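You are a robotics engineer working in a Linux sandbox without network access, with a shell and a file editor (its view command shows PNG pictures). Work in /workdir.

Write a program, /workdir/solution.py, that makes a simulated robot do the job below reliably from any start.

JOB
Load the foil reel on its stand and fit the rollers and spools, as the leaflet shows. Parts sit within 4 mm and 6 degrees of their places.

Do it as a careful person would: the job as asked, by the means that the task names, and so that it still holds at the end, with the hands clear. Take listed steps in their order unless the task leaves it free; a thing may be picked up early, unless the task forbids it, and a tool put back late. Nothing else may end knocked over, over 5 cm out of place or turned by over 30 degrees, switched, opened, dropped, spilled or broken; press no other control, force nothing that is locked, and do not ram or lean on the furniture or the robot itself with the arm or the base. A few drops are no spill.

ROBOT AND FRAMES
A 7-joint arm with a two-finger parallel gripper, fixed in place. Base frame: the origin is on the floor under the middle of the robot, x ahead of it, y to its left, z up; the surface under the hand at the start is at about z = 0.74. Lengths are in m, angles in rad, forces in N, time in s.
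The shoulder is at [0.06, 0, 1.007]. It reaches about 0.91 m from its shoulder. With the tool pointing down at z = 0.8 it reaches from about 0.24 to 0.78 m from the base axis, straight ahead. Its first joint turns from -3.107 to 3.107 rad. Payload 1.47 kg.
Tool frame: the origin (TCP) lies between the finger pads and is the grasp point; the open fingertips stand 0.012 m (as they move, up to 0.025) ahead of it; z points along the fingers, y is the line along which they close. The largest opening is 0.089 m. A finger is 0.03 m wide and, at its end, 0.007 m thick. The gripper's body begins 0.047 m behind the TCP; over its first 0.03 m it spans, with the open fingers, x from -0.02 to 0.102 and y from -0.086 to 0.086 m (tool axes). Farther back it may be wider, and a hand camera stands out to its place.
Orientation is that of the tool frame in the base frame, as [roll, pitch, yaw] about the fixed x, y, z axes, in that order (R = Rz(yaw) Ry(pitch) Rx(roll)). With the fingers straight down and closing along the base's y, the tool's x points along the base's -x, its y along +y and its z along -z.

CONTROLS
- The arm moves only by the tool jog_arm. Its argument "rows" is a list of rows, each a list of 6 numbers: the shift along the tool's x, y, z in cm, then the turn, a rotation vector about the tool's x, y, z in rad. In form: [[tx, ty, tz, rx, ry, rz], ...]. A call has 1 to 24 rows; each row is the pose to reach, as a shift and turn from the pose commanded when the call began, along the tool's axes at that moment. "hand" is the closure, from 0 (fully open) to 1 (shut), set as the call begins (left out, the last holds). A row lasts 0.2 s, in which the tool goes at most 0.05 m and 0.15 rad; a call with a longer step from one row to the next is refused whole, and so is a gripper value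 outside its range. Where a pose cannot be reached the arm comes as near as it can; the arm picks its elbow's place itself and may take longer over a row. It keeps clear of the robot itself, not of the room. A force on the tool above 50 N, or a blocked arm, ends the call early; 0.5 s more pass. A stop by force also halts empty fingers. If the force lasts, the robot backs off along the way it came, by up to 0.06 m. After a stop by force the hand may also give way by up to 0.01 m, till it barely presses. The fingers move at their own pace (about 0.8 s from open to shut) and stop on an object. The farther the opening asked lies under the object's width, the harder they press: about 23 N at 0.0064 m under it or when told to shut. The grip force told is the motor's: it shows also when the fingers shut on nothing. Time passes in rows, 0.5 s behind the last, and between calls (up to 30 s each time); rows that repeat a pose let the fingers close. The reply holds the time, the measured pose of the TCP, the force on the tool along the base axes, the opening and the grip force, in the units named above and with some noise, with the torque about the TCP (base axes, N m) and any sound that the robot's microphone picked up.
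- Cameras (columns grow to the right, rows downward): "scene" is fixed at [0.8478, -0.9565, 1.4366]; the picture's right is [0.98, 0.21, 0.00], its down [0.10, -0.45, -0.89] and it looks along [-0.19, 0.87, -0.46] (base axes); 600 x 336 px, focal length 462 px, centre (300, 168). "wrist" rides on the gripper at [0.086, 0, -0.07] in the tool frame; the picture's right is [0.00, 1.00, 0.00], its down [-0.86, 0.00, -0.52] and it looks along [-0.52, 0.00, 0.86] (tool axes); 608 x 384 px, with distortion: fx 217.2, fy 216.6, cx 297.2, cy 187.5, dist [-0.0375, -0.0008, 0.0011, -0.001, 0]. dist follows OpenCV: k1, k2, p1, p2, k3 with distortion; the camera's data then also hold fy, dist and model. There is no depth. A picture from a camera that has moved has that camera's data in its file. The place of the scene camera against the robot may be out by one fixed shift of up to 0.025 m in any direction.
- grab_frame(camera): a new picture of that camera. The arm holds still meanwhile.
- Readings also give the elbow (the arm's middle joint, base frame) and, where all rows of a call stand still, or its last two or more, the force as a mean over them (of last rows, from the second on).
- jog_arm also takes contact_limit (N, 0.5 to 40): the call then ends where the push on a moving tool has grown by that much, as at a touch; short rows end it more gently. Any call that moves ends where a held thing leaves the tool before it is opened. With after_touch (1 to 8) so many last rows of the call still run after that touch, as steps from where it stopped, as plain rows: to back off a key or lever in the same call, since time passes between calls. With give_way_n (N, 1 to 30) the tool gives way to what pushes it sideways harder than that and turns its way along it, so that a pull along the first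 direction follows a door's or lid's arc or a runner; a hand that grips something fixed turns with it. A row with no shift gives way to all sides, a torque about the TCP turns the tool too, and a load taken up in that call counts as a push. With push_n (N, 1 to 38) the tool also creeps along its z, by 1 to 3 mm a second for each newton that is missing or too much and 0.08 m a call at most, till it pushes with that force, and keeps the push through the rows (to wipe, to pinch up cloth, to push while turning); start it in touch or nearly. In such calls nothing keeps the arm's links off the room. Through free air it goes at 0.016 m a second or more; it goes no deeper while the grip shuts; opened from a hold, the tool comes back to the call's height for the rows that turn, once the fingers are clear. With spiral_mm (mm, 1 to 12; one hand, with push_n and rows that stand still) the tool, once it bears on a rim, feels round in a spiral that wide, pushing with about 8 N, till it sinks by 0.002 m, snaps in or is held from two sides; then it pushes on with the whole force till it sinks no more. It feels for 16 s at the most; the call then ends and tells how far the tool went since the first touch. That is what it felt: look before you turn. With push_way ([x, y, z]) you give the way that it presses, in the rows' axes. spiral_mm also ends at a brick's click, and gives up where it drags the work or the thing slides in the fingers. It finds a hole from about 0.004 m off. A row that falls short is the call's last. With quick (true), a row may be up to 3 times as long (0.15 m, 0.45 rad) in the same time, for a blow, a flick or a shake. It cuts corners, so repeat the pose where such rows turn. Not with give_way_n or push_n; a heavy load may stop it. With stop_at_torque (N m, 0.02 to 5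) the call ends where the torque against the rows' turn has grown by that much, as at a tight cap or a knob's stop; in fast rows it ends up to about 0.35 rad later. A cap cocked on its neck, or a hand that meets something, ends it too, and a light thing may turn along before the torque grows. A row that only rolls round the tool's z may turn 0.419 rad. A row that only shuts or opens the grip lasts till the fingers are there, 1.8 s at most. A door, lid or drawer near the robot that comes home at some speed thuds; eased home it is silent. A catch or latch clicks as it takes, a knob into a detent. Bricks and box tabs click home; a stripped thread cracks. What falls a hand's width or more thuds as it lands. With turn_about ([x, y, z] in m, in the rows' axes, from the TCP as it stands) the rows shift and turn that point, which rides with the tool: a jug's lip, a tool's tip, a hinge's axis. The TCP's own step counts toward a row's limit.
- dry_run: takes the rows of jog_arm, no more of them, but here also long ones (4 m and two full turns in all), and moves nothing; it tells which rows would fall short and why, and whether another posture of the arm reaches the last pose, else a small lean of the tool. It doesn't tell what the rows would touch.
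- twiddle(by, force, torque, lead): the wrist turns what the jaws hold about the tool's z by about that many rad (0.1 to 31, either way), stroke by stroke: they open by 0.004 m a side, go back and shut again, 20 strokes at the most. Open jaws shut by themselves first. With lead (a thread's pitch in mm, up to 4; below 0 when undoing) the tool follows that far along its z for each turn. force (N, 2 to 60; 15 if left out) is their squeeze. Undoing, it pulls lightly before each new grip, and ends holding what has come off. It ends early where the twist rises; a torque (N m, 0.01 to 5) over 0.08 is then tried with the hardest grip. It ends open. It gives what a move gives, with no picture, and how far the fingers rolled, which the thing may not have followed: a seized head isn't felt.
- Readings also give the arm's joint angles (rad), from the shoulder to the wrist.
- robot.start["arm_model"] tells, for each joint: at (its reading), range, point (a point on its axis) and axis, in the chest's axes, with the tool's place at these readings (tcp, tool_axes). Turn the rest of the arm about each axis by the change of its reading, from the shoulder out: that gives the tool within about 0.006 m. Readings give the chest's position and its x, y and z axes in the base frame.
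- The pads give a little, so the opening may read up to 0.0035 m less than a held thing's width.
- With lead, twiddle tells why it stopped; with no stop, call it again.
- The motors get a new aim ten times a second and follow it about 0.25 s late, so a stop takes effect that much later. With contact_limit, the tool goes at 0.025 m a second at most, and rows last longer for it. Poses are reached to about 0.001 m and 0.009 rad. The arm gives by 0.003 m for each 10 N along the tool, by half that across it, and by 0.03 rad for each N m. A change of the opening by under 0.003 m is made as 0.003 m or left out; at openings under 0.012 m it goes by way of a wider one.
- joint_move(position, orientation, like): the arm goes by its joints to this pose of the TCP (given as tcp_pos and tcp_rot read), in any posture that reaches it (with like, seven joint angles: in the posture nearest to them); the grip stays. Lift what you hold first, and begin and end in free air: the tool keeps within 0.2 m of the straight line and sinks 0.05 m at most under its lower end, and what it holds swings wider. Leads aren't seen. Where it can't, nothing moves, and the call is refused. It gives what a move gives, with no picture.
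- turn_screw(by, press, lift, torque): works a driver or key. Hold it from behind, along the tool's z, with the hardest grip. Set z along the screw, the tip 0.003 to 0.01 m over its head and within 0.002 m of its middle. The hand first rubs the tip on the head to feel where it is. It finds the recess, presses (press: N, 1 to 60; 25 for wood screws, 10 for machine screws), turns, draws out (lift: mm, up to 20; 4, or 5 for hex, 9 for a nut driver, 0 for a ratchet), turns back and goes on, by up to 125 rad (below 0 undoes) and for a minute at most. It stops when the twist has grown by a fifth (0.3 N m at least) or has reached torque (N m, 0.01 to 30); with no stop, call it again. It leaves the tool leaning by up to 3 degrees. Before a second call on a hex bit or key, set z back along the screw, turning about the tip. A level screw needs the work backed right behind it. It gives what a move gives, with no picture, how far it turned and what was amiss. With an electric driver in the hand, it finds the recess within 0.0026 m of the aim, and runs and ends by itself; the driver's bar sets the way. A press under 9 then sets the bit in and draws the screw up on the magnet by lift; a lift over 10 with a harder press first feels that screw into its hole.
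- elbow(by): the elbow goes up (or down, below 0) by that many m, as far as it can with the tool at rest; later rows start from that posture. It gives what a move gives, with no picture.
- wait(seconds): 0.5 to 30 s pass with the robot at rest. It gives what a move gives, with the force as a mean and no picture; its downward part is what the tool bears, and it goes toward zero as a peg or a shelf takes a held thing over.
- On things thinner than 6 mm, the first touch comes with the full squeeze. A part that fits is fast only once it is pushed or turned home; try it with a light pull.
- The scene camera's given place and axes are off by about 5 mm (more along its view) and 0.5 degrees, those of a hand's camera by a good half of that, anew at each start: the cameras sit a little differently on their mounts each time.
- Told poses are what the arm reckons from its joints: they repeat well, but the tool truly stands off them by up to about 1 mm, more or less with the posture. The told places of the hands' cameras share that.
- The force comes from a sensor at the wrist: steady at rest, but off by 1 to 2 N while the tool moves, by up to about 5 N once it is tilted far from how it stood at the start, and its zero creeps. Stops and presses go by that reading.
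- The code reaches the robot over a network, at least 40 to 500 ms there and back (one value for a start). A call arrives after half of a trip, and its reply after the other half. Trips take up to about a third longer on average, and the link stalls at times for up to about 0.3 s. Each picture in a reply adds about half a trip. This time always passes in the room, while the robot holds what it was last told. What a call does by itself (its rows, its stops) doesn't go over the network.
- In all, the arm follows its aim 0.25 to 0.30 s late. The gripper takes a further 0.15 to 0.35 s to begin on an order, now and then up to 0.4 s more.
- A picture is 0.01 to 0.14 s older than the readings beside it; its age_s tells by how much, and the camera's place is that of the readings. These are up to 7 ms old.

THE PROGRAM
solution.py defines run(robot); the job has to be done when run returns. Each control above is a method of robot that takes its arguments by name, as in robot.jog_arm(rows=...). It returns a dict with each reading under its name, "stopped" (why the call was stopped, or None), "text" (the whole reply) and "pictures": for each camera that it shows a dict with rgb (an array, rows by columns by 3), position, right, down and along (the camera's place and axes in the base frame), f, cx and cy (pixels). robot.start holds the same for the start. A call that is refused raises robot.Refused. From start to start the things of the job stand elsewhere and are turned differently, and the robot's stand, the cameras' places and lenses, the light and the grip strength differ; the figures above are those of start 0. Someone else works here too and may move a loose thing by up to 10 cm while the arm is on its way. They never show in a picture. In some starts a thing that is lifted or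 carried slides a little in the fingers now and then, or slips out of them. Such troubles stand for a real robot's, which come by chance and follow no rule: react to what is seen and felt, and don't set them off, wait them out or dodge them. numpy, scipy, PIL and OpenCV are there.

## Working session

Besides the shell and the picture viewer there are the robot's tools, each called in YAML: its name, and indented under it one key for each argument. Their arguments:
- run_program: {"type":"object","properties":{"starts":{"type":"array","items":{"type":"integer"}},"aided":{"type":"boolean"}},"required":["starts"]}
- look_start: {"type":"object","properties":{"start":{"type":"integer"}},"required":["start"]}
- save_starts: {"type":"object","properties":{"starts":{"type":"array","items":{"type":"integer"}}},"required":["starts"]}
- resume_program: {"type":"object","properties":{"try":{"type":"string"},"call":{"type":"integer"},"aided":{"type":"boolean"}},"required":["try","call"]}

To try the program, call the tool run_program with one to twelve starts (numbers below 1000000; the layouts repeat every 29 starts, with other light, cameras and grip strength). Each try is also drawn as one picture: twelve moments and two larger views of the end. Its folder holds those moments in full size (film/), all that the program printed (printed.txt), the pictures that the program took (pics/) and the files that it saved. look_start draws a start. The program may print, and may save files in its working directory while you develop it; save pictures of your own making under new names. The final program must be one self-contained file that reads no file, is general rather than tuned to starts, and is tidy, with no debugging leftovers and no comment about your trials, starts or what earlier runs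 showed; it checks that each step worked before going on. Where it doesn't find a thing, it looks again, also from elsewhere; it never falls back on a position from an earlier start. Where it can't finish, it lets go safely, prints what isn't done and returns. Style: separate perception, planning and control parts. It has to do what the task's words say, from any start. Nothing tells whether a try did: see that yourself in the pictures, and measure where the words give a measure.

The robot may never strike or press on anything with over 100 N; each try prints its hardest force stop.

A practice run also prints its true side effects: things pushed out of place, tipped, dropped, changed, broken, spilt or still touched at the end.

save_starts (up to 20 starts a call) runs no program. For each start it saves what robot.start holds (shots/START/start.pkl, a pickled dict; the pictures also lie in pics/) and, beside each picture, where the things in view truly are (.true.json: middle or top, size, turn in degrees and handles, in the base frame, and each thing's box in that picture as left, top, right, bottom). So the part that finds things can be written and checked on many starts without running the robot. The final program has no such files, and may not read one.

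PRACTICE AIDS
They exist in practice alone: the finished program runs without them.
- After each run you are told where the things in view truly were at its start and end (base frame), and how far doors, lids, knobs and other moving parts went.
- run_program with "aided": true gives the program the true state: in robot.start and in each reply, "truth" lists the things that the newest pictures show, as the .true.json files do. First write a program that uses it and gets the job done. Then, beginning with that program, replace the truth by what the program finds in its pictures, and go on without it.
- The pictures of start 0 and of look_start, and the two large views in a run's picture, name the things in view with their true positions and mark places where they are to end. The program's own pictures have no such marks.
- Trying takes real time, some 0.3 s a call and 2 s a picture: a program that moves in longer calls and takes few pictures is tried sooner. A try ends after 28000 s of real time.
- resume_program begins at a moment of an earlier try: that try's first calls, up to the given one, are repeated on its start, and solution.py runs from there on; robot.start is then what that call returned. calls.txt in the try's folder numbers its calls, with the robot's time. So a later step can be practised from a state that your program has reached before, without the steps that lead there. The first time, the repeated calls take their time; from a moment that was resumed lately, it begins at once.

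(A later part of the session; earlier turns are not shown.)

```bash
cd /workdir && cat src/a_geometry.py src/b_models.py
```

```text
"""Loads the foil reel on its stand and fits the rollers and spools.

Lengths are in mm and poses are 4 x 4 matrices, except where the robot is called.
The board frame has x along the shaft (towards its free end), y from the spool
posts towards the shaft and z up; its origin lies under the middle of the board.
"""
import contextlib
import copy
import functools
import itertools

import cv2
import numpy as np
from scipy import ndimage
from scipy.spatial.transform import Rotation

# =============================================================================
# Geometry
# =============================================================================

X, Y, Z = np.eye(3)
rad = np.radians


def unit(v):
    v = np.asarray(v, float)
    return v / np.maximum(np.linalg.norm(v, axis=-1, keepdims=True), 1e-12)


def pose(rotation=None, position=(0, 0, 0)):
    T = np.eye(4)
    if rotation is not None:
        T[:3, :3] = rotation
    T[:3, 3] = position
    return T


def shift(*offset):
    return pose(None, np.ravel(offset))


def turn(vector):
    return pose(cv2.Rodrigues(np.asarray(vector, float))[0])


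def turn_vector(T):
    return Rotation.from_matrix(T[:3, :3]).as_rotvec()


def invert(T):
    return pose(T[:3, :3].T, -T[:3, :3].T @ T[:3, 3])


def apply(T, points):
    return np.asarray(points, float) @ T[:3, :3].T + T[:3, 3]


def nudge(six):
    """The pose made of a shift (first three) and a rotation vector (last three)."""
    return shift(six[:3]) @ turn(six[3:])


def frame(position, z, x=None):
    """A pose with the given z axis whose x axis is as near to x as can be."""
    z = unit(z)
    if x is None or abs(unit(x) @ z) > 0.999:
        x = np.eye(3)[np.argmin(np.abs(z))]
    y = unit(np.cross(z, x))
    return pose(np.column_stack([np.cross(y, z), y, z]), position)


def angle_between(a, b):
    return float(np.arccos(np.clip(unit(a) @ unit(b), -1, 1)))


def angle_of(A, B):
    """The angle by which one pose is turned against the other."""
    return float(np.linalg.norm(turn_vector(invert(A) @ B)))


def is_close(A, B, distance, degrees):
    return np.linalg.norm((A - B)[:3, 3]) < distance and angle_of(A, B) < rad(degrees)


def heading(azimuth, dip):
    return np.array([np.cos(rad(dip)) * np.cos(rad(azimuth)), np.cos(rad(dip)) * np.sin(rad(azimuth)), -np.sin(rad(dip))])


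def between(A, B, share):
    T = A @ turn(share * turn_vector(invert(A) @ B))
    T[:3, 3] = A[:3, 3] + share * (B[:3, 3] - A[:3, 3])
    return T


def tool_pose(reading):
    return pose(Rotation.from_euler("xyz", reading["tcp_rot"]).as_matrix(), 1000 * np.array(reading["tcp_pos"]))


def segment_samples(a, b, spacing):
    count = max(1, int(round(np.linalg.norm(b - a) / spacing)))
    share = (np.arange(count)[:, None] + 0.5) / count
    return a + share * (b - a), np.tile(unit(b - a), (count, 1))


class Lathe:
    """A solid of revolution about its z axis, from a list of (z, radius)."""

    def __init__(self, profile, bore=0.0, at=None):
        self.profile = np.array(profile, float)
        self.bore = bore
        self.at = np.eye(4) if at is None else at
        self.back = invert(self.at)
        self.bands = [(z0, r0, z1, r1) for (z0, r0), (z1, r1)
                      in zip(self.profile, self.profile[1:]) if z1 > z0]
        low, high = self.profile[[0, -1], 0]
        self.middle = apply(self.at, [0, 0, (low + high) / 2])
        radius = self.profile[:, 1].max()
        self.reach = np.hypot((high - low) / 2, radius)
        self.corners = apply(self.at, list(itertools.product((-radius, radius), (-radius, radius), (low, high))))

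    def edges(self, eye, spacing):
        """Points and tangents along the rims and along the outline seen from eye."""
        eye = apply(self.back, eye)
        rims = list(self.profile)
        if self.bore:
            rims += [(self.profile[0, 0], self.bore), (self.profile[-1, 0], self.bore)]
        pieces = []
        for z, r in rims:
            a = np.linspace(0, 2 * np.pi, max(12, int(2 * np.pi * r / spacing)), endpoint=False)
            ring = np.column_stack([np.cos(a), np.sin(a), 0 * a])
            pieces.append((r * ring + z * Z, np.cross(Z, ring)))
        for z0, r0, z1, r1 in self.bands:
            cosine = (r0 + (r1 - r0) * (eye[2] - z0) / (z1 - z0)) / max(np.hypot(*eye[:2]), 1e-6)
            if abs(cosine) < 1 and z1 - z0 > 2:
                for a in np.arctan2(eye[1], eye[0]) + np.arccos(cosine) * np.array([-1, 1]):
                    out = np.array([np.cos(a), np.sin(a), 0])
                    pieces.append(segment_samples(r0 * out + z0 * Z, r1 * out + z1 * Z, spacing))
        points, tangents = (np.vstack(part) for part in zip(*pieces))
        return apply(self.at, points), tangents @ self.at[:3, :3].T

    def hides(self, eye, points, skin=0.2):
        start = apply(self.back, points)
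        way = apply(self.back, eye) - start
        rise = np.where(np.abs(way[:, 2]) < 1e-9, 1e-9, way[:, 2])
        hidden = np.zeros(len(start), bool)
        for z0, r0, z1, r1 in self.bands:
            slope = (r1 - r0) / (z1 - z0)
            t0, t1 = (z0 + skin / 4 - start[:, 2]) / rise, (z1 - skin / 4 - start[:, 2]) / rise
            enter, leave = np.maximum(np.minimum(t0, t1), 0), np.minimum(np.maximum(t0, t1), 1)
            r, dr = r0 - skin + slope * (start[:, 2] - z0), slope * rise
            a = way[:, 0] ** 2 + way[:, 1] ** 2 - dr ** 2
            b = start[:, 0] * way[:, 0] + start[:, 1] * way[:, 1] - r * dr
            c = start[:, 0] ** 2 + start[:, 1] ** 2 - r ** 2
            for t in (enter, leave, np.clip(-b / np.maximum(a, 1e-9), enter, leave)):
                hidden |= (enter < leave) & (a * t * t + 2 * b * t + c < 0)
        return hidden

    def distance(self, points):
        local = apply(self.back, points)
        z, rho = local[..., 2], np.hypot(local[..., 0], local[..., 1])
        nearest = np.inf
        for z0, r0, z1, r1 in self.bands:
            across = rho - np.interp(z, [z0, z1], [r0, r1])
            if self.bore:
                across = np.maximum(across, self.bore - rho)
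            along = np.maximum(z0 - z, z - z1)
            outside = np.hypot(np.maximum(across, 0), np.maximum(along, 0))
            nearest = np.minimum(nearest, outside + np.minimum(np.maximum(across, along), 0))
        return nearest

    def hulls(self):
        """Sets of points whose convex hulls make up the solid."""
        ring = np.array([(np.cos(a), np.sin(a), 0) for a in np.arange(16) * np.pi / 8])
        return [apply(self.at, np.vstack([r0 * ring + z0 * Z, r1 * ring + z1 * Z])) for z0, r0, z1, r1 in self.bands]

    def surface(self, spacing):
        outline = np.vstack([[self.profile[0, 0], self.bore], self.profile, [self.profile[-1, 0], self.bore]])
        points = []
        for a, b in zip(outline, outline[1:]):
            for z, r in np.linspace(a, b, int(np.linalg.norm(b - a) / spacing) + 1, endpoint=False):
                angles = np.linspace(0, 2 * np.pi, max(6, int(2 * np.pi * r / spacing)), endpoint=False)
                points.append(np.column_stack([r * np.cos(angles), r * np.sin(angles), z + 0 * angles]))
        return apply(self.at, np.vstack(points))


class Prism:
    """A convex polygon in its xy plane, drawn out from z = low to z = high."""

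    def __init__(self, polygon, low, high, at=None):
        self.polygon = np.array(polygon, float)
        self.low, self.high = low, high
        self.at = np.eye(4) if at is None else at
        self.back = invert(self.at)
        sides = np.roll(self.polygon, -1, 0) - self.polygon
        normals = unit(sides[:, ::-1] * [1, -1])
        normals *= np.sign(np.sum(normals * (self.polygon - self.polygon.mean(0)), 1))[:, None]
        self.normals = np.vstack([np.column_stack([normals, np.zeros(len(normals))]), -Z, Z])
        self.offsets = np.r_[np.sum(normals * self.polygon, 1), -low, high]
        self.floor, self.roof = (np.column_stack([self.polygon, np.full(len(normals), z)]) for z in (low, high))
        self.corners = apply(self.at, np.vstack([self.floor, self.roof]))
        self.middle = self.corners.mean(0)
        self.reach = np.linalg.norm(self.corners - self.middle, axis=1).max()

    def edges(self, eye, spacing):
        ends = list(zip(self.roof, np.roll(self.roof, -1, 0)))
        if self.high > self.low:
            ends += list(zip(self.floor, np.roll(self.floor, -1, 0))) + list(zip(self.floor, self.roof))
        points, tangents = (np.vstack(part) for part in zip(*(segment_samples(a, b, spacing) for a, b in ends)))
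        return apply(self.at, points), tangents @ self.at[:3, :3].T

    def hides(self, eye, points, skin=0.2):
        start = apply(self.back, points)
        gap = self.offsets - skin - start @ self.normals.T
        rate = (apply(self.back, eye) - start) @ self.normals.T
        t = gap / np.where(np.abs(rate) < 1e-9, 1e-9, rate)
        enter = np.where(rate < -1e-9, t, 0).max(1)
        leave = np.where(rate < -1e-9, 1, t).min(1)
        return np.maximum(enter, 0) < np.minimum(leave, 1)

    def distance(self, points):
        gaps = apply(self.back, points) @ self.normals.T - self.offsets
        across, along = gaps[..., :-2].max(-1), gaps[..., -2:].max(-1)
        return np.hypot(np.maximum(across, 0), np.maximum(along, 0)) + np.minimum(np.maximum(across, along), 0)

    @property
    def hulls(self):
        return [self.corners]

    def surface(self, spacing):
        def steps(a, b):
            return np.linspace(a, b, int(np.ceil(np.linalg.norm(np.subtract(b, a)) / spacing)) + 1)
        rim = np.vstack([steps(a, b)[:-1] for a, b in zip(self.polygon, np.roll(self.polygon, -1, 0))])
        low, high = self.polygon.min(0), self.polygon.max(0)
        grid = np.array(list(itertools.product(steps(low[0], high[0]), steps(low[1], high[1]))))
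        grid = grid[(grid @ self.normals[:-2, :2].T - self.offsets[:-2]).max(1) < -spacing / 3]
        layers = [(rim, z) for z in steps(self.low, self.high)] + [(grid, self.low), (grid, self.high)]
        return apply(self.at, np.vstack([np.column_stack([flat, np.full(len(flat), z)]) for flat, z in layers]))


def box(x0, x1, y0, y1, z0, z1):
    return Prism([(x0, y0), (x1, y0), (x1, y1), (x0, y1)], z0, z1)


ALONG_X = frame([0, 0, 0], X, Y)  # turns a solid's z into x, and its xy plane into the yz plane


# =============================================================================
# Models of the stand, the parts and the hand
# =============================================================================

TABLE_Z, PLATE_Z = -12.0, 12.0
BOARD_LEVEL = 740 - TABLE_Z  # the board's rough height over the floor
SEARCH_MIDDLE, SEARCH_HALF = np.array([20.0, 10.0]), np.array([580.0, 240.0])
BOARD_HALF = np.array([440.0, 175.0])
SHAFT_Y, SHAFT_Z, SHAFT_ROOT, SHAFT_TIP = 80.3, 95.0, -115.3, 80.4
PIN_HOLE = np.array([64.5, SHAFT_Y, SHAFT_Z + 6.8])
FEED_X, FEED_HALF = -31.5, 58.6
FORK_Y, FORK_Z = (-9.8, -54.9), 35.6
POST_Y, POST_TOP = -95.0, 46.0


def on_shaft(x, facing=1):
    return frame([x, SHAFT_Y, SHAFT_Z], facing * X, Z)


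def stand_solids():
    plate = Prism([(-123, -111.7), (83, -111.7), (94.6, -100.2), (94.6, 120.6), (83, 132.1),
                   (-123, 132.1), (-134.6, 120.6), (-134.6, -100.2)], 0, PLATE_Z)
    flank = [(47.6, PLATE_Z), (31.9, 114.4), (15.1, 128.7)]
    upright = Prism([(SHAFT_Y + y, z) for y, z in flank] + [(SHAFT_Y - y, z) for y, z in flank[::-1]],
                    -128.6, -115.8, ALONG_X)
    solids = [plate, upright, box(FEED_X - 35.1, FEED_X + 35.1, -105, -87, PLATE_Z, PLATE_Z),
              Lathe([(SHAFT_ROOT, 10), (58.7, 10)], at=on_shaft(0)),
              box(58.7, 70.3, SHAFT_Y - 6.8, SHAFT_Y + 6.8, SHAFT_Z - 6.8, SHAFT_Z + 6.8),
              Lathe([(0, 2.9)], at=shift(PIN_HOLE)),
              Lathe([(70.3, 10), (76.2, 10), (SHAFT_TIP, 5.8)], at=on_shaft(0))]
    tooth = [(4.4, FORK_Z), (11.9, FORK_Z), (11.9, 51.7), (7, 51.7), (4.4, 47.8)]
    for x in (FEED_X - FEED_HALF, FEED_X + FEED_HALF):
        solids.append(box(x - 2.8, x + 2.8, -71.8, 7, PLATE_Z, FORK_Z))
        solids.append(Lathe([(PLATE_Z, 3.9), (POST_TOP - 1.1, 3.9), (POST_TOP, 2.8)], at=shift(x, POST_Y, 0)))
        for fork, side in itertools.product(FORK_Y, (-1, 1)):
            solids.append(Prism([(fork + side * y, z) for y, z in tooth], x - 2.8, x + 2.8, ALONG_X))
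    return solids


def holder_solids():
    """The pin's block and the spools' pegs on the board."""
    return [box(160.2, 180, -109.8, -90, 0, 25.8), Lathe([(0, 3)], at=shift(170.1, -99.9, 25.8)),
            Lathe([(0, 3.5), (12.8, 3.5)], at=shift(330.3, 60.3, 0)),
            Lathe([(0, 3.5), (12.8, 3.5)], at=shift(390.3, 60.3, 0))]


def cradle_solids():
    """Rough outlines of the wooden chocks that the larger parts wait in."""
    return [box(-198, -174, -116, -88, 0, 14), box(-190, -182, -127, -77, 0, 8),
            box(-345, -315, -70, -39, 0, 4), box(-345, -315, -135, -104, 0, 4), box(246, 264, -120, -80, 0, 6),
            box(-241, -187, 48, 92, 0, 18), box(-232, -222, 30, 110, 0, 12),
            box(322, 376, -107, -63, 0, 18), box(357, 367, -125, -45, 0, 12), box(-393, -297, 22, 113, 0, 12)]


STAND, HOLDERS, CRADLES = stand_solids(), holder_solids(), cradle_solids()
BOARD = box(-BOARD_HALF[0], BOARD_HALF[0], -BOARD_HALF[1], BOARD_HALF[1], TABLE_Z, 0)
BOARD_RIM = box(-BOARD_HALF[0], BOARD_HALF[0], -BOARD_HALF[1], BOARD_HALF[1], -1.2, -1.2)
TABLE = box(-1500, 1500, -1200, 900, -200, TABLE_Z)
KEEP_OUT = [Prism([(180, TABLE_Z), (365, 265), (700, 265), (700, TABLE_Z)], -800, 700, ALONG_X),
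            box(-1000, -470, -60, 700, TABLE_Z, 45)]  # the leaflet behind the board, the tray beside it


class Kind:
    """A sort of part: its shape, where it may be gripped, and how it comes to rest.

    sections are (from z, to z, radius) of the stretches that the pads may hold;
    rests are (tilt of the part's z from upright, height of its middle), those to set it down in first;
    balance is the z of its centre of mass; tinted is the profile of its coloured portion, if that is not all of it.
    """

    def __init__(self, name, profile, bore, sections, rests, reversible, balance=0.0, tinted=None):
        self.name, self.profile, self.bore = name, profile, bore
        self.sections, self.rests, self.reversible, self.balance = sections, rests, reversible, balance
        self.body, self.tinted = Lathe(profile, bore), Lathe(tinted or profile, bore)
        self.radius = self.body.profile[:, 1].max()
        self.half_length = self.body.profile[-1, 0]
        self.cloud = self.body.surface(max(3.0, self.radius / 6))
        self.skin = self.tinted.surface(max(2.0, self.radius / 12))
        if reversible and tinted:
            self.skin = np.vstack([self.skin, self.skin * [1, 1, -1]])

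    def solid(self, at):
        return Lathe(self.profile, self.bore, at)

    def attitudes(self):
        """Poses that point its axis every way, each with whether it rests like that on a flat top."""
        resting = [tilt for tilt, _ in self.rests]
        most = 90 if self.reversible and self is not REEL else 180
        tilts = resting + [tilt for tilt in range(0, most + 1, 15) if min(abs(tilt - rest) for rest in resting) > 7]
        counts = [max(1, round((36 if tilt in resting else 24) * np.sin(rad(tilt)))) for tilt in tilts]
        return [(turn(2 * np.pi * k / count * Z) @ turn(rad(tilt) * Y), tilt in resting)
                for tilt, count in zip(tilts, counts) for k in range(count // 2 if tilt == most == 90 else count)]


def mirrored(half):
    return [(-z, r) for z, r in half[::-1]] + half


CORK = Kind("cork brake disc", mirrored([(3.1, 30), (4, 29.2)]), 10.3, [(-3.2, 3.2, 30)],
            [(90, 30), (0, 4)], True)
CONE = Kind("core cone", [(-36.5, 18), (-14.5, 18), (-14.5, 54), (-9.5, 54), (-9.5, 37.3), (25.6, 37.3), (36.5, 30.9)],
            11.4, [(-9.5, 25.6, 37.3), (-36.5, -14.5, 18)], [(180, 36.5), (0, 36.5), (116, 44.4), (31, 40.5), (90, 54)],
            False, 5.0)
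REEL = Kind("foil reel", mirrored([(48, 60)]), 38, [], [(0, 48), (90, 60)], True, tinted=[(47.9, 60), (48, 60)])
COLLAR = Kind("brass collar", mirrored([(7.1, 19), (8, 18.2)]), 10.2, [(-7.2, 7.2, 19)], [(90, 19), (0, 8)], True)
PIN_HEAD = [(-27, 7), (-24.6, 9), (-12.1, 9)]
PIN_SHANK = [(-9, 2, 3.9), (8, 18, 2.2), (17, 25, 2.2)]
PIN = Kind("lock pin", PIN_HEAD + [(-12.1, 3.9), (3.2, 3.9), (3.2, 2.2), (26.9, 2.2)], 0,
           [(-25, -12.5, 9)], [(90, 9), (99, 7), (0, 27)], False, -12.0, PIN_HEAD)
ROLLER = Kind("guide roller", mirrored([(53.4, 11), (53.4, 4), (65.6, 4)]), 0, [(-53, 53, 11)], [(90, 11)], True)
SPOOL = Kind("edge spool", mirrored([(12.8, 9.7), (12.8, 12.9), (15, 12.9)]), 4.5, [(-15, 15, 12.9)],
             [(0, 15), (90, 12.9)], True)


class Part:
    """One part of the job: its seat, the straight run that leads there, and what is known of it.

    A part whose seat leaves the fingers little room is let go short of it, for the next one to press home.
    """

    def __init__(self, kind, seat, way, run, cradle=None, short=0.0):
        self.kind, self.seat, self.way, self.run, self.short = kind, seat, way, run, short
        self.goal = shift(-short * way) @ seat
        self.lead_in = [shift(-run * way)]  # the corners of the path to the goal, as moves away from it
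        self.threaded = abs(way @ X) > 0.5
        self.cradle = cradle  # where the board has a cradle for it: the first place to look
        self.pose = None      # as last seen; None while it is in the hand or not yet found
        self.lost_at = None   # where it went missing

    def solid(self):
        return self.kind.solid(self.pose)

    def lose(self, at):
        self.pose, self.lost_at = None, at[:3, 3] * [1, 1, 0]

    def errors(self, at):
        """How far a pose lies before the seat and beside the way to it, and by how many degrees it leans."""
        offset = self.seat[:3, 3] - at[:3, 3]
        lean = np.degrees(angle_between(at[:3, 2], self.seat[:3, 2]))
        return (offset @ self.way, np.linalg.norm(np.cross(offset, self.way)),
                min(lean, 180 - lean) if self.kind.reversible else lean)

    def home_from(self, at):
        """The move along the way that takes it from a pose on its run to its goal."""
        return shift((self.errors(at)[0] - self.short) * self.way)

    @property
    def seated(self):
        if self.pose is None:
            return False
        before, beside, lean = self.errors(self.pose)
        return np.hypot(before, beside) < 3.2 + self.short and lean < 5.5 and (self.kind is not COLLAR or before < 1.4)

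    @property
    def engaged(self):
        """Whether it sits somewhere on its way to the seat."""
        before, beside, lean = self.errors(self.pose)
        return -5 < before < self.run - 10 and beside < 5 and lean < 10 and self.kind is not ROLLER


def job_parts():
    """The parts in the leaflet's order."""
    def threaded(kind, x, cradle, facing=1, short=0.0):
        run = SHAFT_TIP + 10 + kind.half_length - x - short
        return Part(kind, on_shaft(x, facing), -X, run, frame(cradle, facing * X, Z), short)

    parts = [threaded(CORK, -111.3, (-186.2, -101.8, 30), short=1.8), threaded(CONE, -70.8, (-215.5, 70.2, 54)),
             threaded(REEL, -32.3, (-344.6, 66.8, 60), short=2.2), threaded(CONE, 6.2, (350.6, -85, 54), -1),
             threaded(COLLAR, 50.7, (255.1, -99.7, 19)), Part(PIN, frame(PIN_HOLE + 3.2 * Z, -Z, X), -Z, 33)]
    reel, mouth = parts[2], shift(parts[2].goal[:3, 3] - REEL.half_length * X)
    reel.run = 58  # its wide core takes the shaft at a slant, which spares the arm's reach
    reel.lead_in = [shift(reel.run * X), shift(186, -8, 0) @ mouth @ turn(-rad(18) * Z) @ invert(mouth)]
    for fork, cradle in zip(FORK_Y, (-54.2, -119.3)):
        parts.append(Part(ROLLER, frame([FEED_X, fork, FORK_Z + 4], X, Z), -Z, 26, frame([-330.3, cradle, 11], X, Z)))
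    for side in (-1, 1):
        parts.append(Part(SPOOL, shift(FEED_X + side * FEED_HALF, POST_Y, PLATE_Z + 15), -Z, 41))
    return parts


MAX_OPENING, PAD_HALF, PAD_LENGTH, LINK = 89.0, 15.0, 37.0, 55.0


def link_angle(opening):
    return np.arcsin((opening / 2 - 9) / LINK)


def tip_ahead(opening):
    """How far the fingertips stand ahead of the TCP."""
    return LINK * np.cos(link_angle(opening)) - 30


def hull_of_discs(centres, radius):
    angles = np.arange(8) * np.pi / 4
    ring = radius * np.column_stack([np.cos(angles), np.sin(angles)])
    return cv2.convexHull((np.array(centres)[:, None] + ring).reshape(-1, 2).astype(np.float32))[:, 0]


def finger_solids(opening):
    """The pad, its backing and the links of both fingers, in the tool frame."""
    tip = np.array([opening / 2, tip_ahead(opening)])
    swing = link_angle(opening) + rad(22)

    def finger(*corners):
        return tip + np.array(corners) * [1, -1]

    knuckle = [(35, -91), np.array([35, -91]) + 49.6 * np.array([np.sin(swing), np.cos(swing)]), finger((26, 61))[0]]
    pieces = [(finger((0, 0), (7, 0), (7, 39), (0, 39)), PAD_HALF),
              (finger((7, 7), (14.5, 7), (14.5, 42), (7, 42)), 9),
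              (finger((4, 40), (15, 39), (33, 56), (33, 66), (22, 69), (4, 52)), 13),
              (hull_of_discs([(20, -76), finger((11, 46))[0]], 6.5), 14), (hull_of_discs(knuckle, 7.5), 7)]
    return [Prism(polygon * [side, 1], -half, half, ALONG_X) for polygon, half in pieces for side in (-1, 1)]


ACROSS_Y = frame([0, 0, 0], -Y, X)  # turns a solid's xy plane into the xz plane
HOUSING = Prism([(-20, -47), (22, -47), (25, -77), (38, -150), (-38, -150), (-23, -77)], -52, 52, ACROSS_Y)
FITTINGS = [box(-57, -25, -22, 22, -122, -78),
            Prism([(30, -126), (30, -112), (74, -75), (97, -61), (112, -85), (89, -100)], -15, 15, ACROSS_Y)]


@functools.lru_cache(maxsize=None)
def _hand_cloud(opening):
    fingers = [solid.surface(3.5 if k < 4 else 6) for k, solid in enumerate(finger_solids(opening))]
    return np.vstack(fingers + [solid.surface(11) for solid in [HOUSING] + FITTINGS])


def hand_cloud(opening):
    """Points on the hand's surface, in the tool frame."""
    return _hand_cloud(int(round(opening)))
```

```bash
cd /workdir && cat src/c_perception.py
```

```text
# =============================================================================
# Perception
# =============================================================================

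GAMMA = 1.7
BOARD_TINT = np.array([0.07, -0.25, 4.85])

# Tints are (log red/green, log blue/green, log green) less those of the board: (usual value, spread).
TINTS = {"board": ((0, 0, 0), (0.08, 0.08, 0.6)), "stand": ((-0.44, 0.29, -0.5), (0.13, 0.13, 0.9)),
         CORK: ((0.33, -0.42, -0.5), (0.08, 0.16, 0.7)), CONE: ((0.95, 0.0, -0.8), (0.25, 0.3, 1.2)),
         REEL: ((0.24, -0.62, -0.75), (0.045, 0.08, 0.6)), COLLAR: ((0.2, -1.15, -0.5), (0.15, 0.35, 1.0)),
         PIN: ((0.14, -1.1, -0.1), (0.12, 0.35, 0.5)), ROLLER: ((-0.09, 0.2, -1.1), (0.13, 0.12, 0.45)),
         SPOOL: ((-0.04, 0.12, 0.2), (0.07, 0.05, 0.35))}
SHEEN = {REEL: np.array([0.1, -0.27, 0])}  # how far the tint of a glossy face deepens or pales with the angle of view


def misfit(tints, name):
    """How far the tints lie from the named one, as a sum of squares in units of its spreads."""
    usual, spread = TINTS[name]
    off = (tints - usual) / spread
    if name in SHEEN:
        sheen = SHEEN[name] / spread
        off = off - np.clip(off @ sheen / (sheen @ sheen), -1, 1)[..., None] * sheen
    return np.sum(off ** 2, -1)


class View:
    """A picture with its camera; for the wrist camera also the hand that shows in it."""

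    def __init__(self, picture, tool=None, opening=MAX_OPENING):
        rgb = picture["rgb"].astype(np.float32)
        self.light = cv2.GaussianBlur((rgb / 255) ** GAMMA, (0, 0), 0.6)
        self.tint = np.log(cv2.GaussianBlur(rgb, (0, 0), 0.8) + 2) @ np.float32([[1, 0, 0], [-1, -1, 1], [0, 1, 0]])
        self.size = np.array(rgb.shape[1::-1])
        left, _, right = np.linalg.svd(np.column_stack([picture["right"], picture["down"], picture["along"]]))
        self.told = pose(left @ right, 1000 * np.array(picture["position"]))
        self.focal = np.array([picture["f"], picture.get("fy", picture["f"])])
        self.centre = np.array([picture["cx"], picture["cy"]]) - 0.5
        self.lens = np.array(picture.get("dist", np.zeros(5)), float)
        self.told_tool = tool
        self.hand = [] if tool is None else finger_solids(opening) + [HOUSING]
        self.camera, self.tool, self.board = self.told, tool, np.eye(4)

    def place(self, board, mount):
        """Takes the board to stand at this pose, and the camera to sit off its told place by mount."""
        self.board = board
        self.camera = invert(board) @ self.told @ mount
        self.tool = None if self.told_tool is None else invert(board) @ self.told_tool

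    @property
    def eye(self):
        return self.camera[:3, 3]

    def project(self, points):
        local = (points - self.eye) @ self.camera[:3, :3]
        x, y = (local[..., k] / np.maximum(local[..., 2], 0.5) for k in (0, 1))
        k1, k2, p1, p2, k3 = self.lens
        r2 = np.minimum(x * x + y * y, 6)
        gain = 1 + r2 * (k1 + r2 * (k2 + r2 * k3))
        xy = np.clip(x * y, -3, 3)
        bent = np.stack([x * gain + 2 * p1 * xy + p2 * (r2 + 2 * np.minimum(x * x, 6)),
                         y * gain + 2 * p2 * xy + p1 * (r2 + 2 * np.minimum(y * y, 6))], -1)
        return np.clip(bent * self.focal + self.centre, -3000, 3000)

    def inside(self, pixels, margin=4):
        return np.all((pixels > margin) & (pixels < self.size - 1 - margin), -1)

    def ground(self, pixels, height):
        """Where the pixels' rays meet the level plane at that height."""
        flat = cv2.undistortPoints(((np.reshape(pixels, (-1, 1, 2)) - self.centre) / self.focal), np.eye(3), self.lens)
        rays = np.column_stack([flat[:, 0], np.ones(len(flat))]) @ self.camera[:3, :3].T
        return self.eye + rays * (height - self.eye[2]) / np.minimum(rays[:, 2:], -1e-3)

    def shows(self, points, hiders, hand_margin=1.5):
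        """Which of the points lie in the picture with neither a hider nor the hand in front."""
        clear = self.inside(self.project(points))
        if not clear.any():
            return clear
        middle = points[clear].mean(0)
        span, way = np.linalg.norm(points[clear] - middle, axis=1).max(), middle - self.eye
        for solid in hiders:
            nearest = self.eye + way * np.clip((solid.middle - self.eye) @ way / (way @ way), 0, 1)
            if np.linalg.norm(solid.middle - nearest) < solid.reach + span:
                clear[clear] = ~solid.hides(self.eye, points[clear])
        for solid in self.hand:
            back = invert(self.tool)
            clear[clear] = ~solid.hides(apply(back, self.eye), apply(back, points[clear]), -hand_margin)
        return clear

    def outline(self, solids, hiders, hand_margin=1.5):
        """Points and tangents on the visible edges of the solids, a few pixels apart."""
        pieces = [solid.edges(self.eye, max(np.linalg.norm(solid.middle - self.eye) / 90, solid.reach / 40))
                  for solid in solids]
        points, tangents = (np.vstack(column) for column in zip(*pieces))
        clear = np.abs(np.sum(tangents * unit(points - self.eye), 1)) < 0.97
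        clear[clear] = self.shows(points[clear], hiders, hand_margin)
        return points[clear], tangents[clear]

    def scan(self, points, tangents, reach):
        """For each edge point: how far its image moves across the edge per mm of shift,
        and how steeply the picture changes at every half pixel across the edge, out to the reach."""
        pixels = self.project(points)
        slopes = np.stack([self.project(points + 0.01 * axis) - pixels for axis in np.eye(3)], -1) / 0.01
        along = unit(np.einsum("nij,nj->ni", slopes, tangents))
        across = along[:, ::-1] * [1, -1]
        lines = (pixels[:, None] + np.arange(-reach - 1, reach + 1.01, 0.5)[:, None] * across[:, None]).astype(np.float32)
        profile = sum(cv2.remap(self.light, lines + side * along[:, None].astype(np.float32), None, cv2.INTER_CUBIC,
                                borderMode=cv2.BORDER_REPLICATE) for side in (-1, 0, 1)) / 3
        level = np.maximum(profile.mean(1, keepdims=True), 1e-3)
        rise = np.linalg.norm((profile[:, 2:] - profile[:, :-2]) * 255 / GAMMA * level ** (1 / GAMMA - 1), axis=2)
        return np.einsum("ni,nij->nj", across, slopes), rise

    def match(self, points, tangents, reach):
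        """For each edge point: its slopes, by how many pixels the picture's edge lies off it, and how distinct that is."""
        if not len(points):
            return np.zeros((0, 3)), np.zeros(0), np.zeros(0)
        slopes, rise = self.scan(points, tangents, reach)
        steps = np.arange(-reach, reach + 0.01, 0.5)
        peaks = (rise[:, 1:-1] > rise[:, :-2]) & (rise[:, 1:-1] >= rise[:, 2:])
        appeal = peaks * np.minimum(rise[:, 1:-1], 25) * np.exp(-(steps / reach) ** 2)
        row, best = np.arange(len(points)), appeal.argmax(1)
        before, top, after = (rise[row, best + k] for k in range(3))
        offsets = steps[best] + np.clip(0.25 * (before - after) / np.minimum(before - 2 * top + after, -1e-6), -1, 1)
        return slopes, offsets, np.clip((top - 2) / 8, 0, 1) * (appeal.max(1) > 0) * self.inside(self.project(points), 2)

    def best_shift(self, points, tangents, shifts, reach):
        """Of the shifts, the one that puts most of the edge points on edges in the picture."""
        if not len(points):
            return np.zeros(3)
        slopes, rise = self.scan(points, tangents, reach)
        ridge = np.clip(rise - ndimage.uniform_filter1d(rise, 13, axis=1), 0, 6)
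        cells = np.clip(np.round(2 * (shifts @ slopes.T + reach) + 1), 0, rise.shape[1] - 1).astype(int)
        return shifts[ridge[np.arange(len(points)), cells].sum(1).argmax()]

    def agreement(self, points, tangents, slack=0.7):
        """The share of the edge points that the picture bears out."""
        _, offsets, distinct = self.match(points, tangents, max(2, round(2 * slack)))
        return float(np.sum(distinct * np.exp(-0.5 * (offsets / slack) ** 2)) / (len(points) + 3))

    def cover(self, solids, at=None, margin=0, window=np.s_[0:, 0:], whole=False):
        """The pixels of the window that the solids cover; whole takes in the hollows of their outlines too."""
        mask = np.zeros(self.tint[window].shape[:2], np.uint8)
        for solid in solids:
            for hull in [np.vstack(solid.hulls)] if whole else solid.hulls:
                hull = hull if at is None else apply(at, hull)
                if np.all((hull - self.eye) @ self.camera[:3, 2] > 1):
                    corners = np.round(8 * (self.project(hull) - [window[1].start, window[0].start]))
                    cv2.fillConvexPoly(mask, cv2.convexHull(corners.astype(np.int32)), 1, shift=3)
        return cv2.dilate(mask, np.ones((2 * margin + 1,) * 2, np.uint8)) > 0

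    def likeness(self, name, white=BOARD_TINT):
        """How much each pixel has the named tint, from 0 to 1."""
        return np.exp(-0.5 * misfit(self.tint - white, name)).astype(np.float32)


def twist_rows(points, slopes, pivot):
    """How the edges' images move when the points shift and turn along the pivot frame's axes."""
    return np.hstack([slopes @ pivot[:3, :3], np.cross(points - pivot[:3, 3], slopes) @ pivot[:3, :3]])


def robust_step(rows, offsets, weights, spreads, so_far, reach):
    """The step that best explains the offsets, with outliers played down and the total held to its spreads."""
    step, firmness = np.zeros(len(spreads)), 1 / np.square(spreads)
    for _ in range(5):
        trust = weights / (1 + ((offsets - rows @ step) / max(0.45, reach / 4)) ** 2) ** 2
        step = np.linalg.solve(rows.T @ (trust[:, None] * rows) + np.diag(firmness),
                               rows.T @ (trust * offsets) - firmness * so_far)
    return step


def spreads_of(shifts, degrees):
    return np.maximum(np.r_[np.broadcast_to(shifts, 3), rad(np.broadcast_to(degrees, 3))], 1e-6)


def fit_part(views, kind, guess, pivot, spreads, hiders, reaches=(5, 3, 2, 1.5), hand_margin=1.5):
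    """The pose near the guess at which the part's edges fit the views, and how well they then agree."""
    def outlines(at):
        solid = kind.solid(at)
        return [view.outline([solid], hiders + [solid], hand_margin) for view in views]

    moved, at = np.zeros(6), guess
    for reach in reaches:
        seen = outlines(at)
        matches = [view.match(*edges, reach) for view, edges in zip(views, seen)]
        slopes, offsets, distinct = (np.concatenate(column) for column in zip(*matches))
        rows = twist_rows(np.vstack([points for points, _ in seen]), slopes, pivot @ shift(moved[:3]))
        moved += robust_step(rows, offsets, distinct, spreads, moved, reach)
        at = pivot @ nudge(moved) @ invert(pivot) @ guess
    seen = outlines(at)
    counts = [len(points) + 1e-3 for points, _ in seen]
    return at, float(np.average([view.agreement(*edges) for view, edges in zip(views, seen)], weights=counts))


def level_pivot(at):
    """A frame in the middle of a resting part with z up and x along the part."""
    return frame(at[:3, 3], Z, at[:3, 2])


def support_height(point):
    return PLATE_Z if STAND[0].distance(point * [1, 1, 0] + Z) < 0 else 0.0 if BOARD.distance(point * [1, 1, 0] - Z) < 0 else TABLE_Z


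def at_rest(kind, at):
    """The nearest pose in which a part would lie still on the flat top under it."""
    axis = at[:3, 2] * (-1 if kind.reversible and at[2, 2] < 0 else 1)
    tilt, height = min(kind.rests, key=lambda rest: abs(rad(rest[0]) - angle_between(axis, Z)))
    middle = at[:3, 3] * [1, 1, 0] + (support_height(at[:3, 3]) + height) * Z
    return shift(middle) @ turn(np.arctan2(axis[1], axis[0]) * Z) @ turn(rad(tilt) * Y)


def board_template():
    """Points that tell the board's pose by their tints: (tint, points, weight)."""
    def grid(xs, ys, z):
        return np.array([(x, y, z) for x in xs for y in ys], float)

    rim = [grid((-150, 112), range(-100, 130, 30), 0), grid(range(-120, 90, 30), (-128, 150), 0)]
    cones = [apply(part.cradle, grid((-20, 0, 20), (-20, 0, 20), 0)) for part in job_parts() if part.kind is CONE]
    edges = [grid(range(-420, 440, 60), (-y, y), z) for y, z in ((160, 0), (195, TABLE_Z))]
    return [("stand", np.vstack([grid(range(-120, 90, 25), range(-100, 130, 25), PLATE_Z),
                                 grid([-122], (60, 80, 100), 70), grid([-122], (65, 95), 105)]), 2.0),
            ("stand", np.vstack(rim), -1.0), (CONE, np.vstack(cones), 0.7),
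            (ROLLER, grid(range(-370, -280, 20), (-54, -119), 11), 0.3),
            ("board", edges[0], 0.7), ("board", edges[1], -0.7)]


def guess_boards(view):
    """Likely poses of the board in the base frame, from the tints in one view: (score, pose), best first."""
    view.place(np.eye(4), np.eye(4))
    template = board_template()
    free = ~view.cover(view.hand, view.tool, 2)
    maps = {name: cv2.GaussianBlur(np.sqrt(view.likeness(name)) * free, (0, 0), 1.5) for name, _, _ in template}

    def best_of(places, middle, shifts, turns):
        poses = np.array([shift(middle + (dx, dy, 0)) @ turn(rad(yaw) * Z) @ places
                          for dx in shifts for dy in shifts for yaw in turns])
        scores = 0
        for name, points, weight in template:
            pixels = view.project(points @ poses[:, :3, :3].transpose(0, 2, 1) + poses[:, None, :3, 3])
            u, v = np.moveaxis(np.clip(np.round(pixels), 0, view.size - 1).astype(int), -1, 0)
            scores = scores + weight * np.mean((maps[name][v, u] - 0.3) * view.inside(pixels, 0) * free[v, u], 1)
        return scores.max(), poses[scores.argmax()]

    count, _, stats, centres = cv2.connectedComponentsWithStats((maps["stand"] > 0.55).astype(np.uint8))
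    guesses = []
    for blob in sorted(range(1, count), key=lambda k: -stats[k, cv2.CC_STAT_AREA])[:3]:
        middle = view.ground(centres[blob], BOARD_LEVEL + 30)[0] - 30 * Z
        score, board = best_of(np.eye(4), middle, range(-75, 76, 25), range(0, 360, 8))
        for size in (8, 3):
            score, board = best_of(pose(board[:3, :3]), board[:3, 3], size * np.arange(-3, 4), size / 5 * np.arange(-3, 4))
        guesses.append((score, board))
    return sorted(guesses, key=lambda guess: -guess[0])


class Scene:
    """What is known of the board, the camera's mount and the parts, and how views add to it."""

    SURE, PLAIN = 0.42, 0.7  # the agreement from which a fit is believed, and from which no other is sought

    def __init__(self):
        self.board, self.mount = np.eye(4), np.eye(4)
        self.white = BOARD_TINT
        self.parts = job_parts()
        self.refuted = []  # spots where a close look did not show what was expected

    def solids(self, without=None):
        known = [part.solid() for part in self.parts if part.pose is not None and part is not without]
        return STAND + HOLDERS + CRADLES + known

    def align(self, views, board_spreads, mount_spreads, stages, held=(), astray=0):
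< truncated lines 272-289 >
...utline(k), view.camera[:3, :3]
            moved[k + 2, :3] = -view.best_shift(*edges, shifts * [1, 1, 0.6] @ axes.T, 2 * astray) @ axes
        for reach, slack in stages:
            blocks = []
            for k, view in enumerate(views):
                points, tangents = outline(k)
                slopes, offsets, distinct = view.match(points, tangents, reach)
                rows = np.zeros((len(points),) + moved.shape)
                rows[:, 0] = twist_rows(points, slopes, np.eye(4))
                rows[:, 1] = rows[:, k + 2] = -twist_rows(points, slopes, view.camera)
                doubt = np.where(points[:, 2] < -1, 0.2, 1)  # the board's rim is bevelled
                blocks.append((rows.reshape(len(points), moved.size), offsets, distinct * doubt))
            rows, offsets, weights = (np.concatenate(column) for column in zip(*blocks))
            spreads = np.concatenate([board_spreads, mount_spreads] + [spreads_of(slack, 0.1 + slack / 30)] * len(views))
            moved += robust_step(rows, offsets, weights, spreads, moved.ravel(), reach).reshape(-1, 6)
        return [view.agreement(*outline(k)) for k, view in enumerate(views)]

    def find_board(self, view):
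        """Finds the board in a view from above; tells whether the stand's edges bear it out."""
        stages = [(reach, 0) for reach in (9, 7, 5, 4, 3, 2, 2)]
        for _, self.board in guess_boards(view):
            if self.align([view], spreads_of(20, (0.3, 0.3, 3)), spreads_of(0, 0), stages)[0] > 0.5:
                return True
        return False

    def calibrate(self, views):
        """Finds the camera's mount, the board's pose and the board's tint; tells whether the views agree on them."""
        stages = [(4, 4), (4, 3), (3, 2), (3, 1), (2, 0.5), (2, 0.5), (1.5, 0.5)]
        for astray in (20, 10, 10, 14):
            agreements = self.align(views, spreads_of(10, (0.15, 0.15, 2)), spreads_of(4, 0.5), stages, astray=astray)
            if astray < 20 and min(agreements) > 0.6:
                break
        spots = np.array([(x, y, 0.1) for x in range(-420, 421, 20) for y in range(-160, 161, 20)])
        pixels = [np.round(view.project(spots[view.shows(spots, self.solids(), 6)])).astype(int) for view in views]
        self.white = np.median(np.vstack([view.tint[p[:, 1], p[:, 0]] for view, p in zip(views, pixels)]), 0)
        return np.mean(agreements) > 0.5

    def register(self, view, held=()):
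        """Settles where a new view was taken from, as far as the stand shows in it."""
        self.align([view], spreads_of(0, 0), spreads_of(0, 0), [(3, 0.5), (2, 0.5), (1.5, 0.5)], held)
        return view

    def in_sight(self, part, at, view):
        """The share of the part's edges, of those that it does not hide itself, that the view would show."""
        solid = part.kind.solid(at)
        points, _ = solid.edges(view.eye, 3)
        return view.shows(points[~solid.hides(view.eye, points)], self.solids(part)).mean()

    def tinted(self, part, at, views):
        """How much of the part's tint the views show where they should; a half where they cannot tell."""
        points, hiders = apply(at, part.kind.skin), self.solids(part) + [part.kind.solid(at)]
        matches = []
        for view in views:
            pixels = np.unique(np.round(view.project(points[view.shows(points, hiders)])).astype(int), axis=0)
            matches.extend(misfit(view.tint[pixels[:, 1], pixels[:, 0]] - self.white, part.kind) < 5)
        doubt = 60 if part.kind is REEL else 2
        return (np.sum(matches) + doubt / 2) / (len(matches) + doubt)

    def check(self, part, guess, views, spreads, least=SURE):
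        """The part's pose near the guess if the views bear it out, else None."""
        views = [view for view in views if self.in_sight(part, guess, view) > 0.3]
        if views:
            at, agreement = fit_part(views, part.kind, guess, level_pivot(guess), spreads, self.solids(part))
            if agreement > self.PLAIN - 0.08 or (agreement > least and self.tinted(part, at, views) > 0.15):
                return at
        return None

    def close_check(self, part, view, others):
        """The part's pose if the close view shows it about where it is thought to be, refined by the other views."""
        at = self.check(part, part.pose, [view], spreads_of((4, 4, 0.4), (0.5, 2, 6)))
        if at is None:
            self.refuted.append(part.pose[:3, 3])
            return None
        both = self.check(part, at, others + [view], spreads_of((2, 2, 1), 2)) if others else None
        return at if both is None else both

    def on_its_way(self, part, views):
        """The part's pose if the views show it anywhere on the run to its seat, else None."""
        found, most = None, self.PLAIN - 0.12
        for before in np.arange(0, part.run - 10, 5):
            guess = shift(-before * part.way) @ part.seat
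            seen = [view for view in views if self.in_sight(part, guess, view) > 0.3]
            if seen and self.tinted(part, guess, seen) > 0.25:
                at, agreement = fit_part(seen, part.kind, guess, level_pivot(guess), spreads_of(3, 4), self.solids(part))
                if agreement > most:
                    found, most = at, agreement
        return found

    def blobs(self, part, view):
        """Patches of the part's tint that no known thing accounts for, those of the likeliest size first."""
        mask = view.likeness(part.kind, self.white) > 0.2
        known = [solid for solid in self.solids(part) if solid.corners[:, 2].max() > PLATE_Z]
        if part.kind is REEL:  # it is tall enough to stand in front of most things, and only brass and cork look like it
            known = [other.solid() for other in self.parts if other.kind in (CORK, COLLAR) and other.pose is not None]
        mask &= ~view.cover(view.hand, view.tool, 3) & ~view.cover(known, margin=1)
        mask = cv2.morphologyEx(mask.astype(np.uint8), cv2.MORPH_OPEN, np.ones((2, 2), np.uint8))
        mask = cv2.morphologyEx(mask, cv2.MORPH_CLOSE, np.ones((5, 5), np.uint8))
        count, labels, stats, centres = cv2.connectedComponentsWithStats(mask)
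        found = []
        for k in range(1, count):
            spot = view.ground(centres[k], part.kind.radius)[0]
            usual = (1.4 * part.kind.tinted.reach * view.focal[0] / np.linalg.norm(spot - view.eye)) ** 2
            size = stats[k, cv2.CC_STAT_AREA] / usual
            if 0.07 < size < 6 and np.all(np.abs(spot[:2] - SEARCH_MIDDLE) < SEARCH_HALF):
                found.append((abs(np.log(size)), labels == k))
        return [blob for _, blob in sorted(found, key=lambda entry: entry[0])[:4]]

    def guesses(self, part, view, blob):
        """Ways in which the part could lie to make that patch, best first."""
        kind, found = part.kind, []
        rows, columns = np.nonzero(blob)
        hull = cv2.fillConvexPoly(blob.astype(np.uint8), cv2.convexHull(np.column_stack([columns, rows])), 1) > 0
        margin = int(np.sqrt(len(rows))) + 5
        window = np.s_[max(rows.min() - margin, 0):rows.max() + margin, max(columns.min() - margin, 0):columns.max() + margin]
        middle = view.ground([columns.mean(), rows.mean()], kind.radius)[0]
        hiders = [solid for solid in self.solids(part) if solid.corners[:, 2].max() > kind.radius
                  and np.linalg.norm(solid.middle - view.eye) < np.linalg.norm(middle - view.eye)]
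        open_to_view = (blob | ~(view.cover(view.hand, view.tool, 3) | view.cover(hiders, margin=1)))[window]
        patch = hull[window] & open_to_view
        centre = np.argwhere(patch).mean(0)[::-1] + [window[1].start, window[0].start]
        for at, resting in kind.attitudes:
            at, aim = at.copy(), centre
            height, offset = -apply(at, kind.cloud)[:, 2].min(), at[:3, :3] @ kind.tinted.middle
            floor = support_height(view.ground(aim, height + offset[2])[0] - offset)
            for _ in range(2):
                at[:3, 3] = view.ground(aim, floor + height + offset[2])[0] - offset
                cover = view.cover([kind.tinted], at, window=window, whole=True) & open_to_view
                if cover.any():
                    aim = aim + centre - np.argwhere(cover).mean(0)[::-1] - [window[1].start, window[0].start]
            solid = kind.solid(at)
            points, tangents = solid.edges(view.eye, max(1.5, kind.radius / 8))
            clear = ~solid.hides(view.eye, points)
            found.append((np.count_nonzero(cover & patch) / np.count_nonzero(cover | patch) + 0.04 * resting
                          + view.agreement(points[clear], tangents[clear], 1.5), at))
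        return [at for _, at in sorted(found, key=lambda guess: -guess[0])]

    def bedding(self, part, at):
        """How far the part stands off what is round it, or (below zero) cuts into it."""
        points = apply(at, part.kind.cloud)
        solids = [solid for solid in self.solids(part) if solid not in CRADLES] + [BOARD, TABLE]
        return min(np.min(solid.distance(points)) for solid in solids
                   if np.linalg.norm(solid.middle - at[:3, 3]) < solid.reach + part.kind.body.reach + 30)

    def bed_down(self, part, at, agreement, views):
        """A fit with the part lying still on a flat top, if that is about as good as the given one; else that."""
        rest = at_rest(part.kind, at)
        if abs(rest[2, 3] - at[2, 3]) < 7 and abs(rest[:3, 2] @ at[:3, 2]) > np.cos(rad(12)):
            sight = at[:3, 3] - views[0].eye
            rest[:2, 3] += sight[:2] * (rest[2, 3] - at[2, 3]) / min(sight[2], -30)
            rest, bedded = fit_part(views, part.kind, rest, level_pivot(rest), spreads_of((4, 4, 0), (0, 0, 6)),
                                    self.solids(part) + [BOARD])
            if bedded > agreement - 0.04 and self.bedding(part, rest) > -1.5:
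                return rest, bedded
        return at, agreement

    def search(self, part, views):
        """The part's pose, wherever it shows in the views; None if it does not."""
        best, most = None, self.SURE + (0.18 if part.kind is REEL else 0.05)  # crinkled foil shows edges everywhere
        hiders = self.solids(part) + [BOARD]
        reaches = (12, 9, 6, 4, 3, 2, 1.5) if part.kind.body.reach > 50 else (6, 4, 3, 2, 1.5)
        for view in views:
            for blob in self.blobs(part, view):
                for guess in self.guesses(part, view, blob)[:6]:
                    ray = frame(guess[:3, 3], guess[:3, 3] - view.eye)
                    at, agreement = fit_part([view], part.kind, guess, ray, spreads_of((8, 8, 3), 10), hiders, reaches)
                    if agreement < self.SURE - 0.15:
                        continue
                    seen = [other for other in views if other is view or self.in_sight(part, at, other) > 0.4]
                    at, agreement = fit_part(seen, part.kind, at, level_pivot(at), spreads_of(4, 10), hiders, reaches)
                    at, agreement = self.bed_down(part, at, agreement, seen)
                    merit = agreement + 0.03 * len(seen) - 0.02 * max(abs(self.bedding(part, at)) - 4, 0)
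                    merit -= 0.15 * sum(np.linalg.norm(at[:3, 3] - spot) < 15 for spot in self.refuted)
                    if merit > most and self.tinted(part, at, [view]) > (0.45 if part.kind is REEL else 0.3):
                        best, most = at, merit
                    if most > self.PLAIN:
                        return best
        return best

    def update(self, views, but=None):
        """Notes which loose parts the views miss in their places, and seeks the missing ones."""
        for part in self.parts:
            if part is but or part.pose is None or part.seated:
                continue
            good = [view for view in views if self.in_sight(part, part.pose, view) > 0.7
                    and np.linalg.norm(view.eye - part.pose[:3, 3]) < 200 + 3 * part.kind.body.reach]
            if good and self.check(part, part.pose, good, spreads_of(3, 3), 0.3) is None:
                part.lose(part.pose)
        self.seek_missing(views)

    def seek_missing(self, views):
        for part in self.parts:
            if part.pose is None and part.lost_at is not None and np.linalg.norm((part.lost_at - part.seat[:3, 3])[:2]) < part.run + 20:
                part.pose = self.on_its_way(part, views)
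            if part.pose is None:
                part.pose = self.search(part, views)

    def fit_held(self, part, hold, view):
        """The part's pose in the hand, near the supposed one; None if the view does not bear it out.

        One view tells little about a small part's distance, so that is kept as supposed unless the part has plainly slid.
        """
        guess, closing, reel = view.tool @ hold, view.tool[:3, 1], part.kind is REEL
        along = np.clip(apply(invert(hold), [0, 0, 10])[2], -part.kind.half_length, part.kind.half_length)
        grip = apply(view.tool, [0, 0, 15]) if reel else apply(guess, along * Z)
        across = np.cross(closing, guess[:3, 3] - view.eye)
        pivot = frame(grip, np.cross(across, closing), across)

        def fit(depth, slide=(0, 0, 0), lean=(0, 0, 0)):
            start = pivot @ shift(slide) @ turn(rad(lean)) @ invert(pivot) @ guess
            spreads = spreads_of((3, 1, depth), 4) if reel else spreads_of((3, 0.4, depth), (1, 4, 1))
            return fit_part([view], part.kind, start, pivot, spreads, self.solids(part), (6, 4, 3, 2, 1.5), 0)

        def best_of(slides, leans):
            fits = [(*fit(3, slide, lean), np.linalg.norm(slide)) for slide, lean in itertools.product(slides, leans)]
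            return max(fits, key=lambda fit: fit[1] - 0.003 * fit[2])[:2]

        if reel:
            at, agreement = best_of([0 * X], itertools.product((-3, 0, 3), (-3, 0, 3), (0,)))
            if agreement < self.SURE + 0.15:
                at, agreement = best_of([0 * X, 6 * Z], itertools.product((-8, -3, 3, 8), range(-12, 13, 4), (-6, 0, 6)))
            note("fit_held", loose=agreement)
            return invert(view.tool) @ at if agreement > self.SURE + 0.05 else None
        (kept, firm), (at, agreement) = fit(0.1), fit(3)
        axis = guess[:3, 2] @ pivot[:3, :3]
        for length, width, enough in ((12, 6, 0.54), (6 * min(part.kind.half_length // 6 + 2, 6), 12, 0.62)):
            if agreement > enough:
                break
            slides = [along * axis + across * np.cross(axis, Y)
                      for along in np.arange(-length, length + 1, 6) for across in range(-width, width + 1, 6)]
            at, agreement = best_of(slides, np.outer(range(-24, 25, 12), Y))
        slide = np.abs(apply(invert(pivot) @ at @ invert(guess), grip))
        note("fit_held", firm=firm, loose=agreement, slide=apply(invert(pivot) @ at @ invert(guess), grip))
        if slide[0] < 2.5 and slide[2] < 4.5 and firm > max(self.SURE, agreement - 0.15):
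            at = kept
        return invert(view.tool) @ at if agreement > self.SURE else None
```

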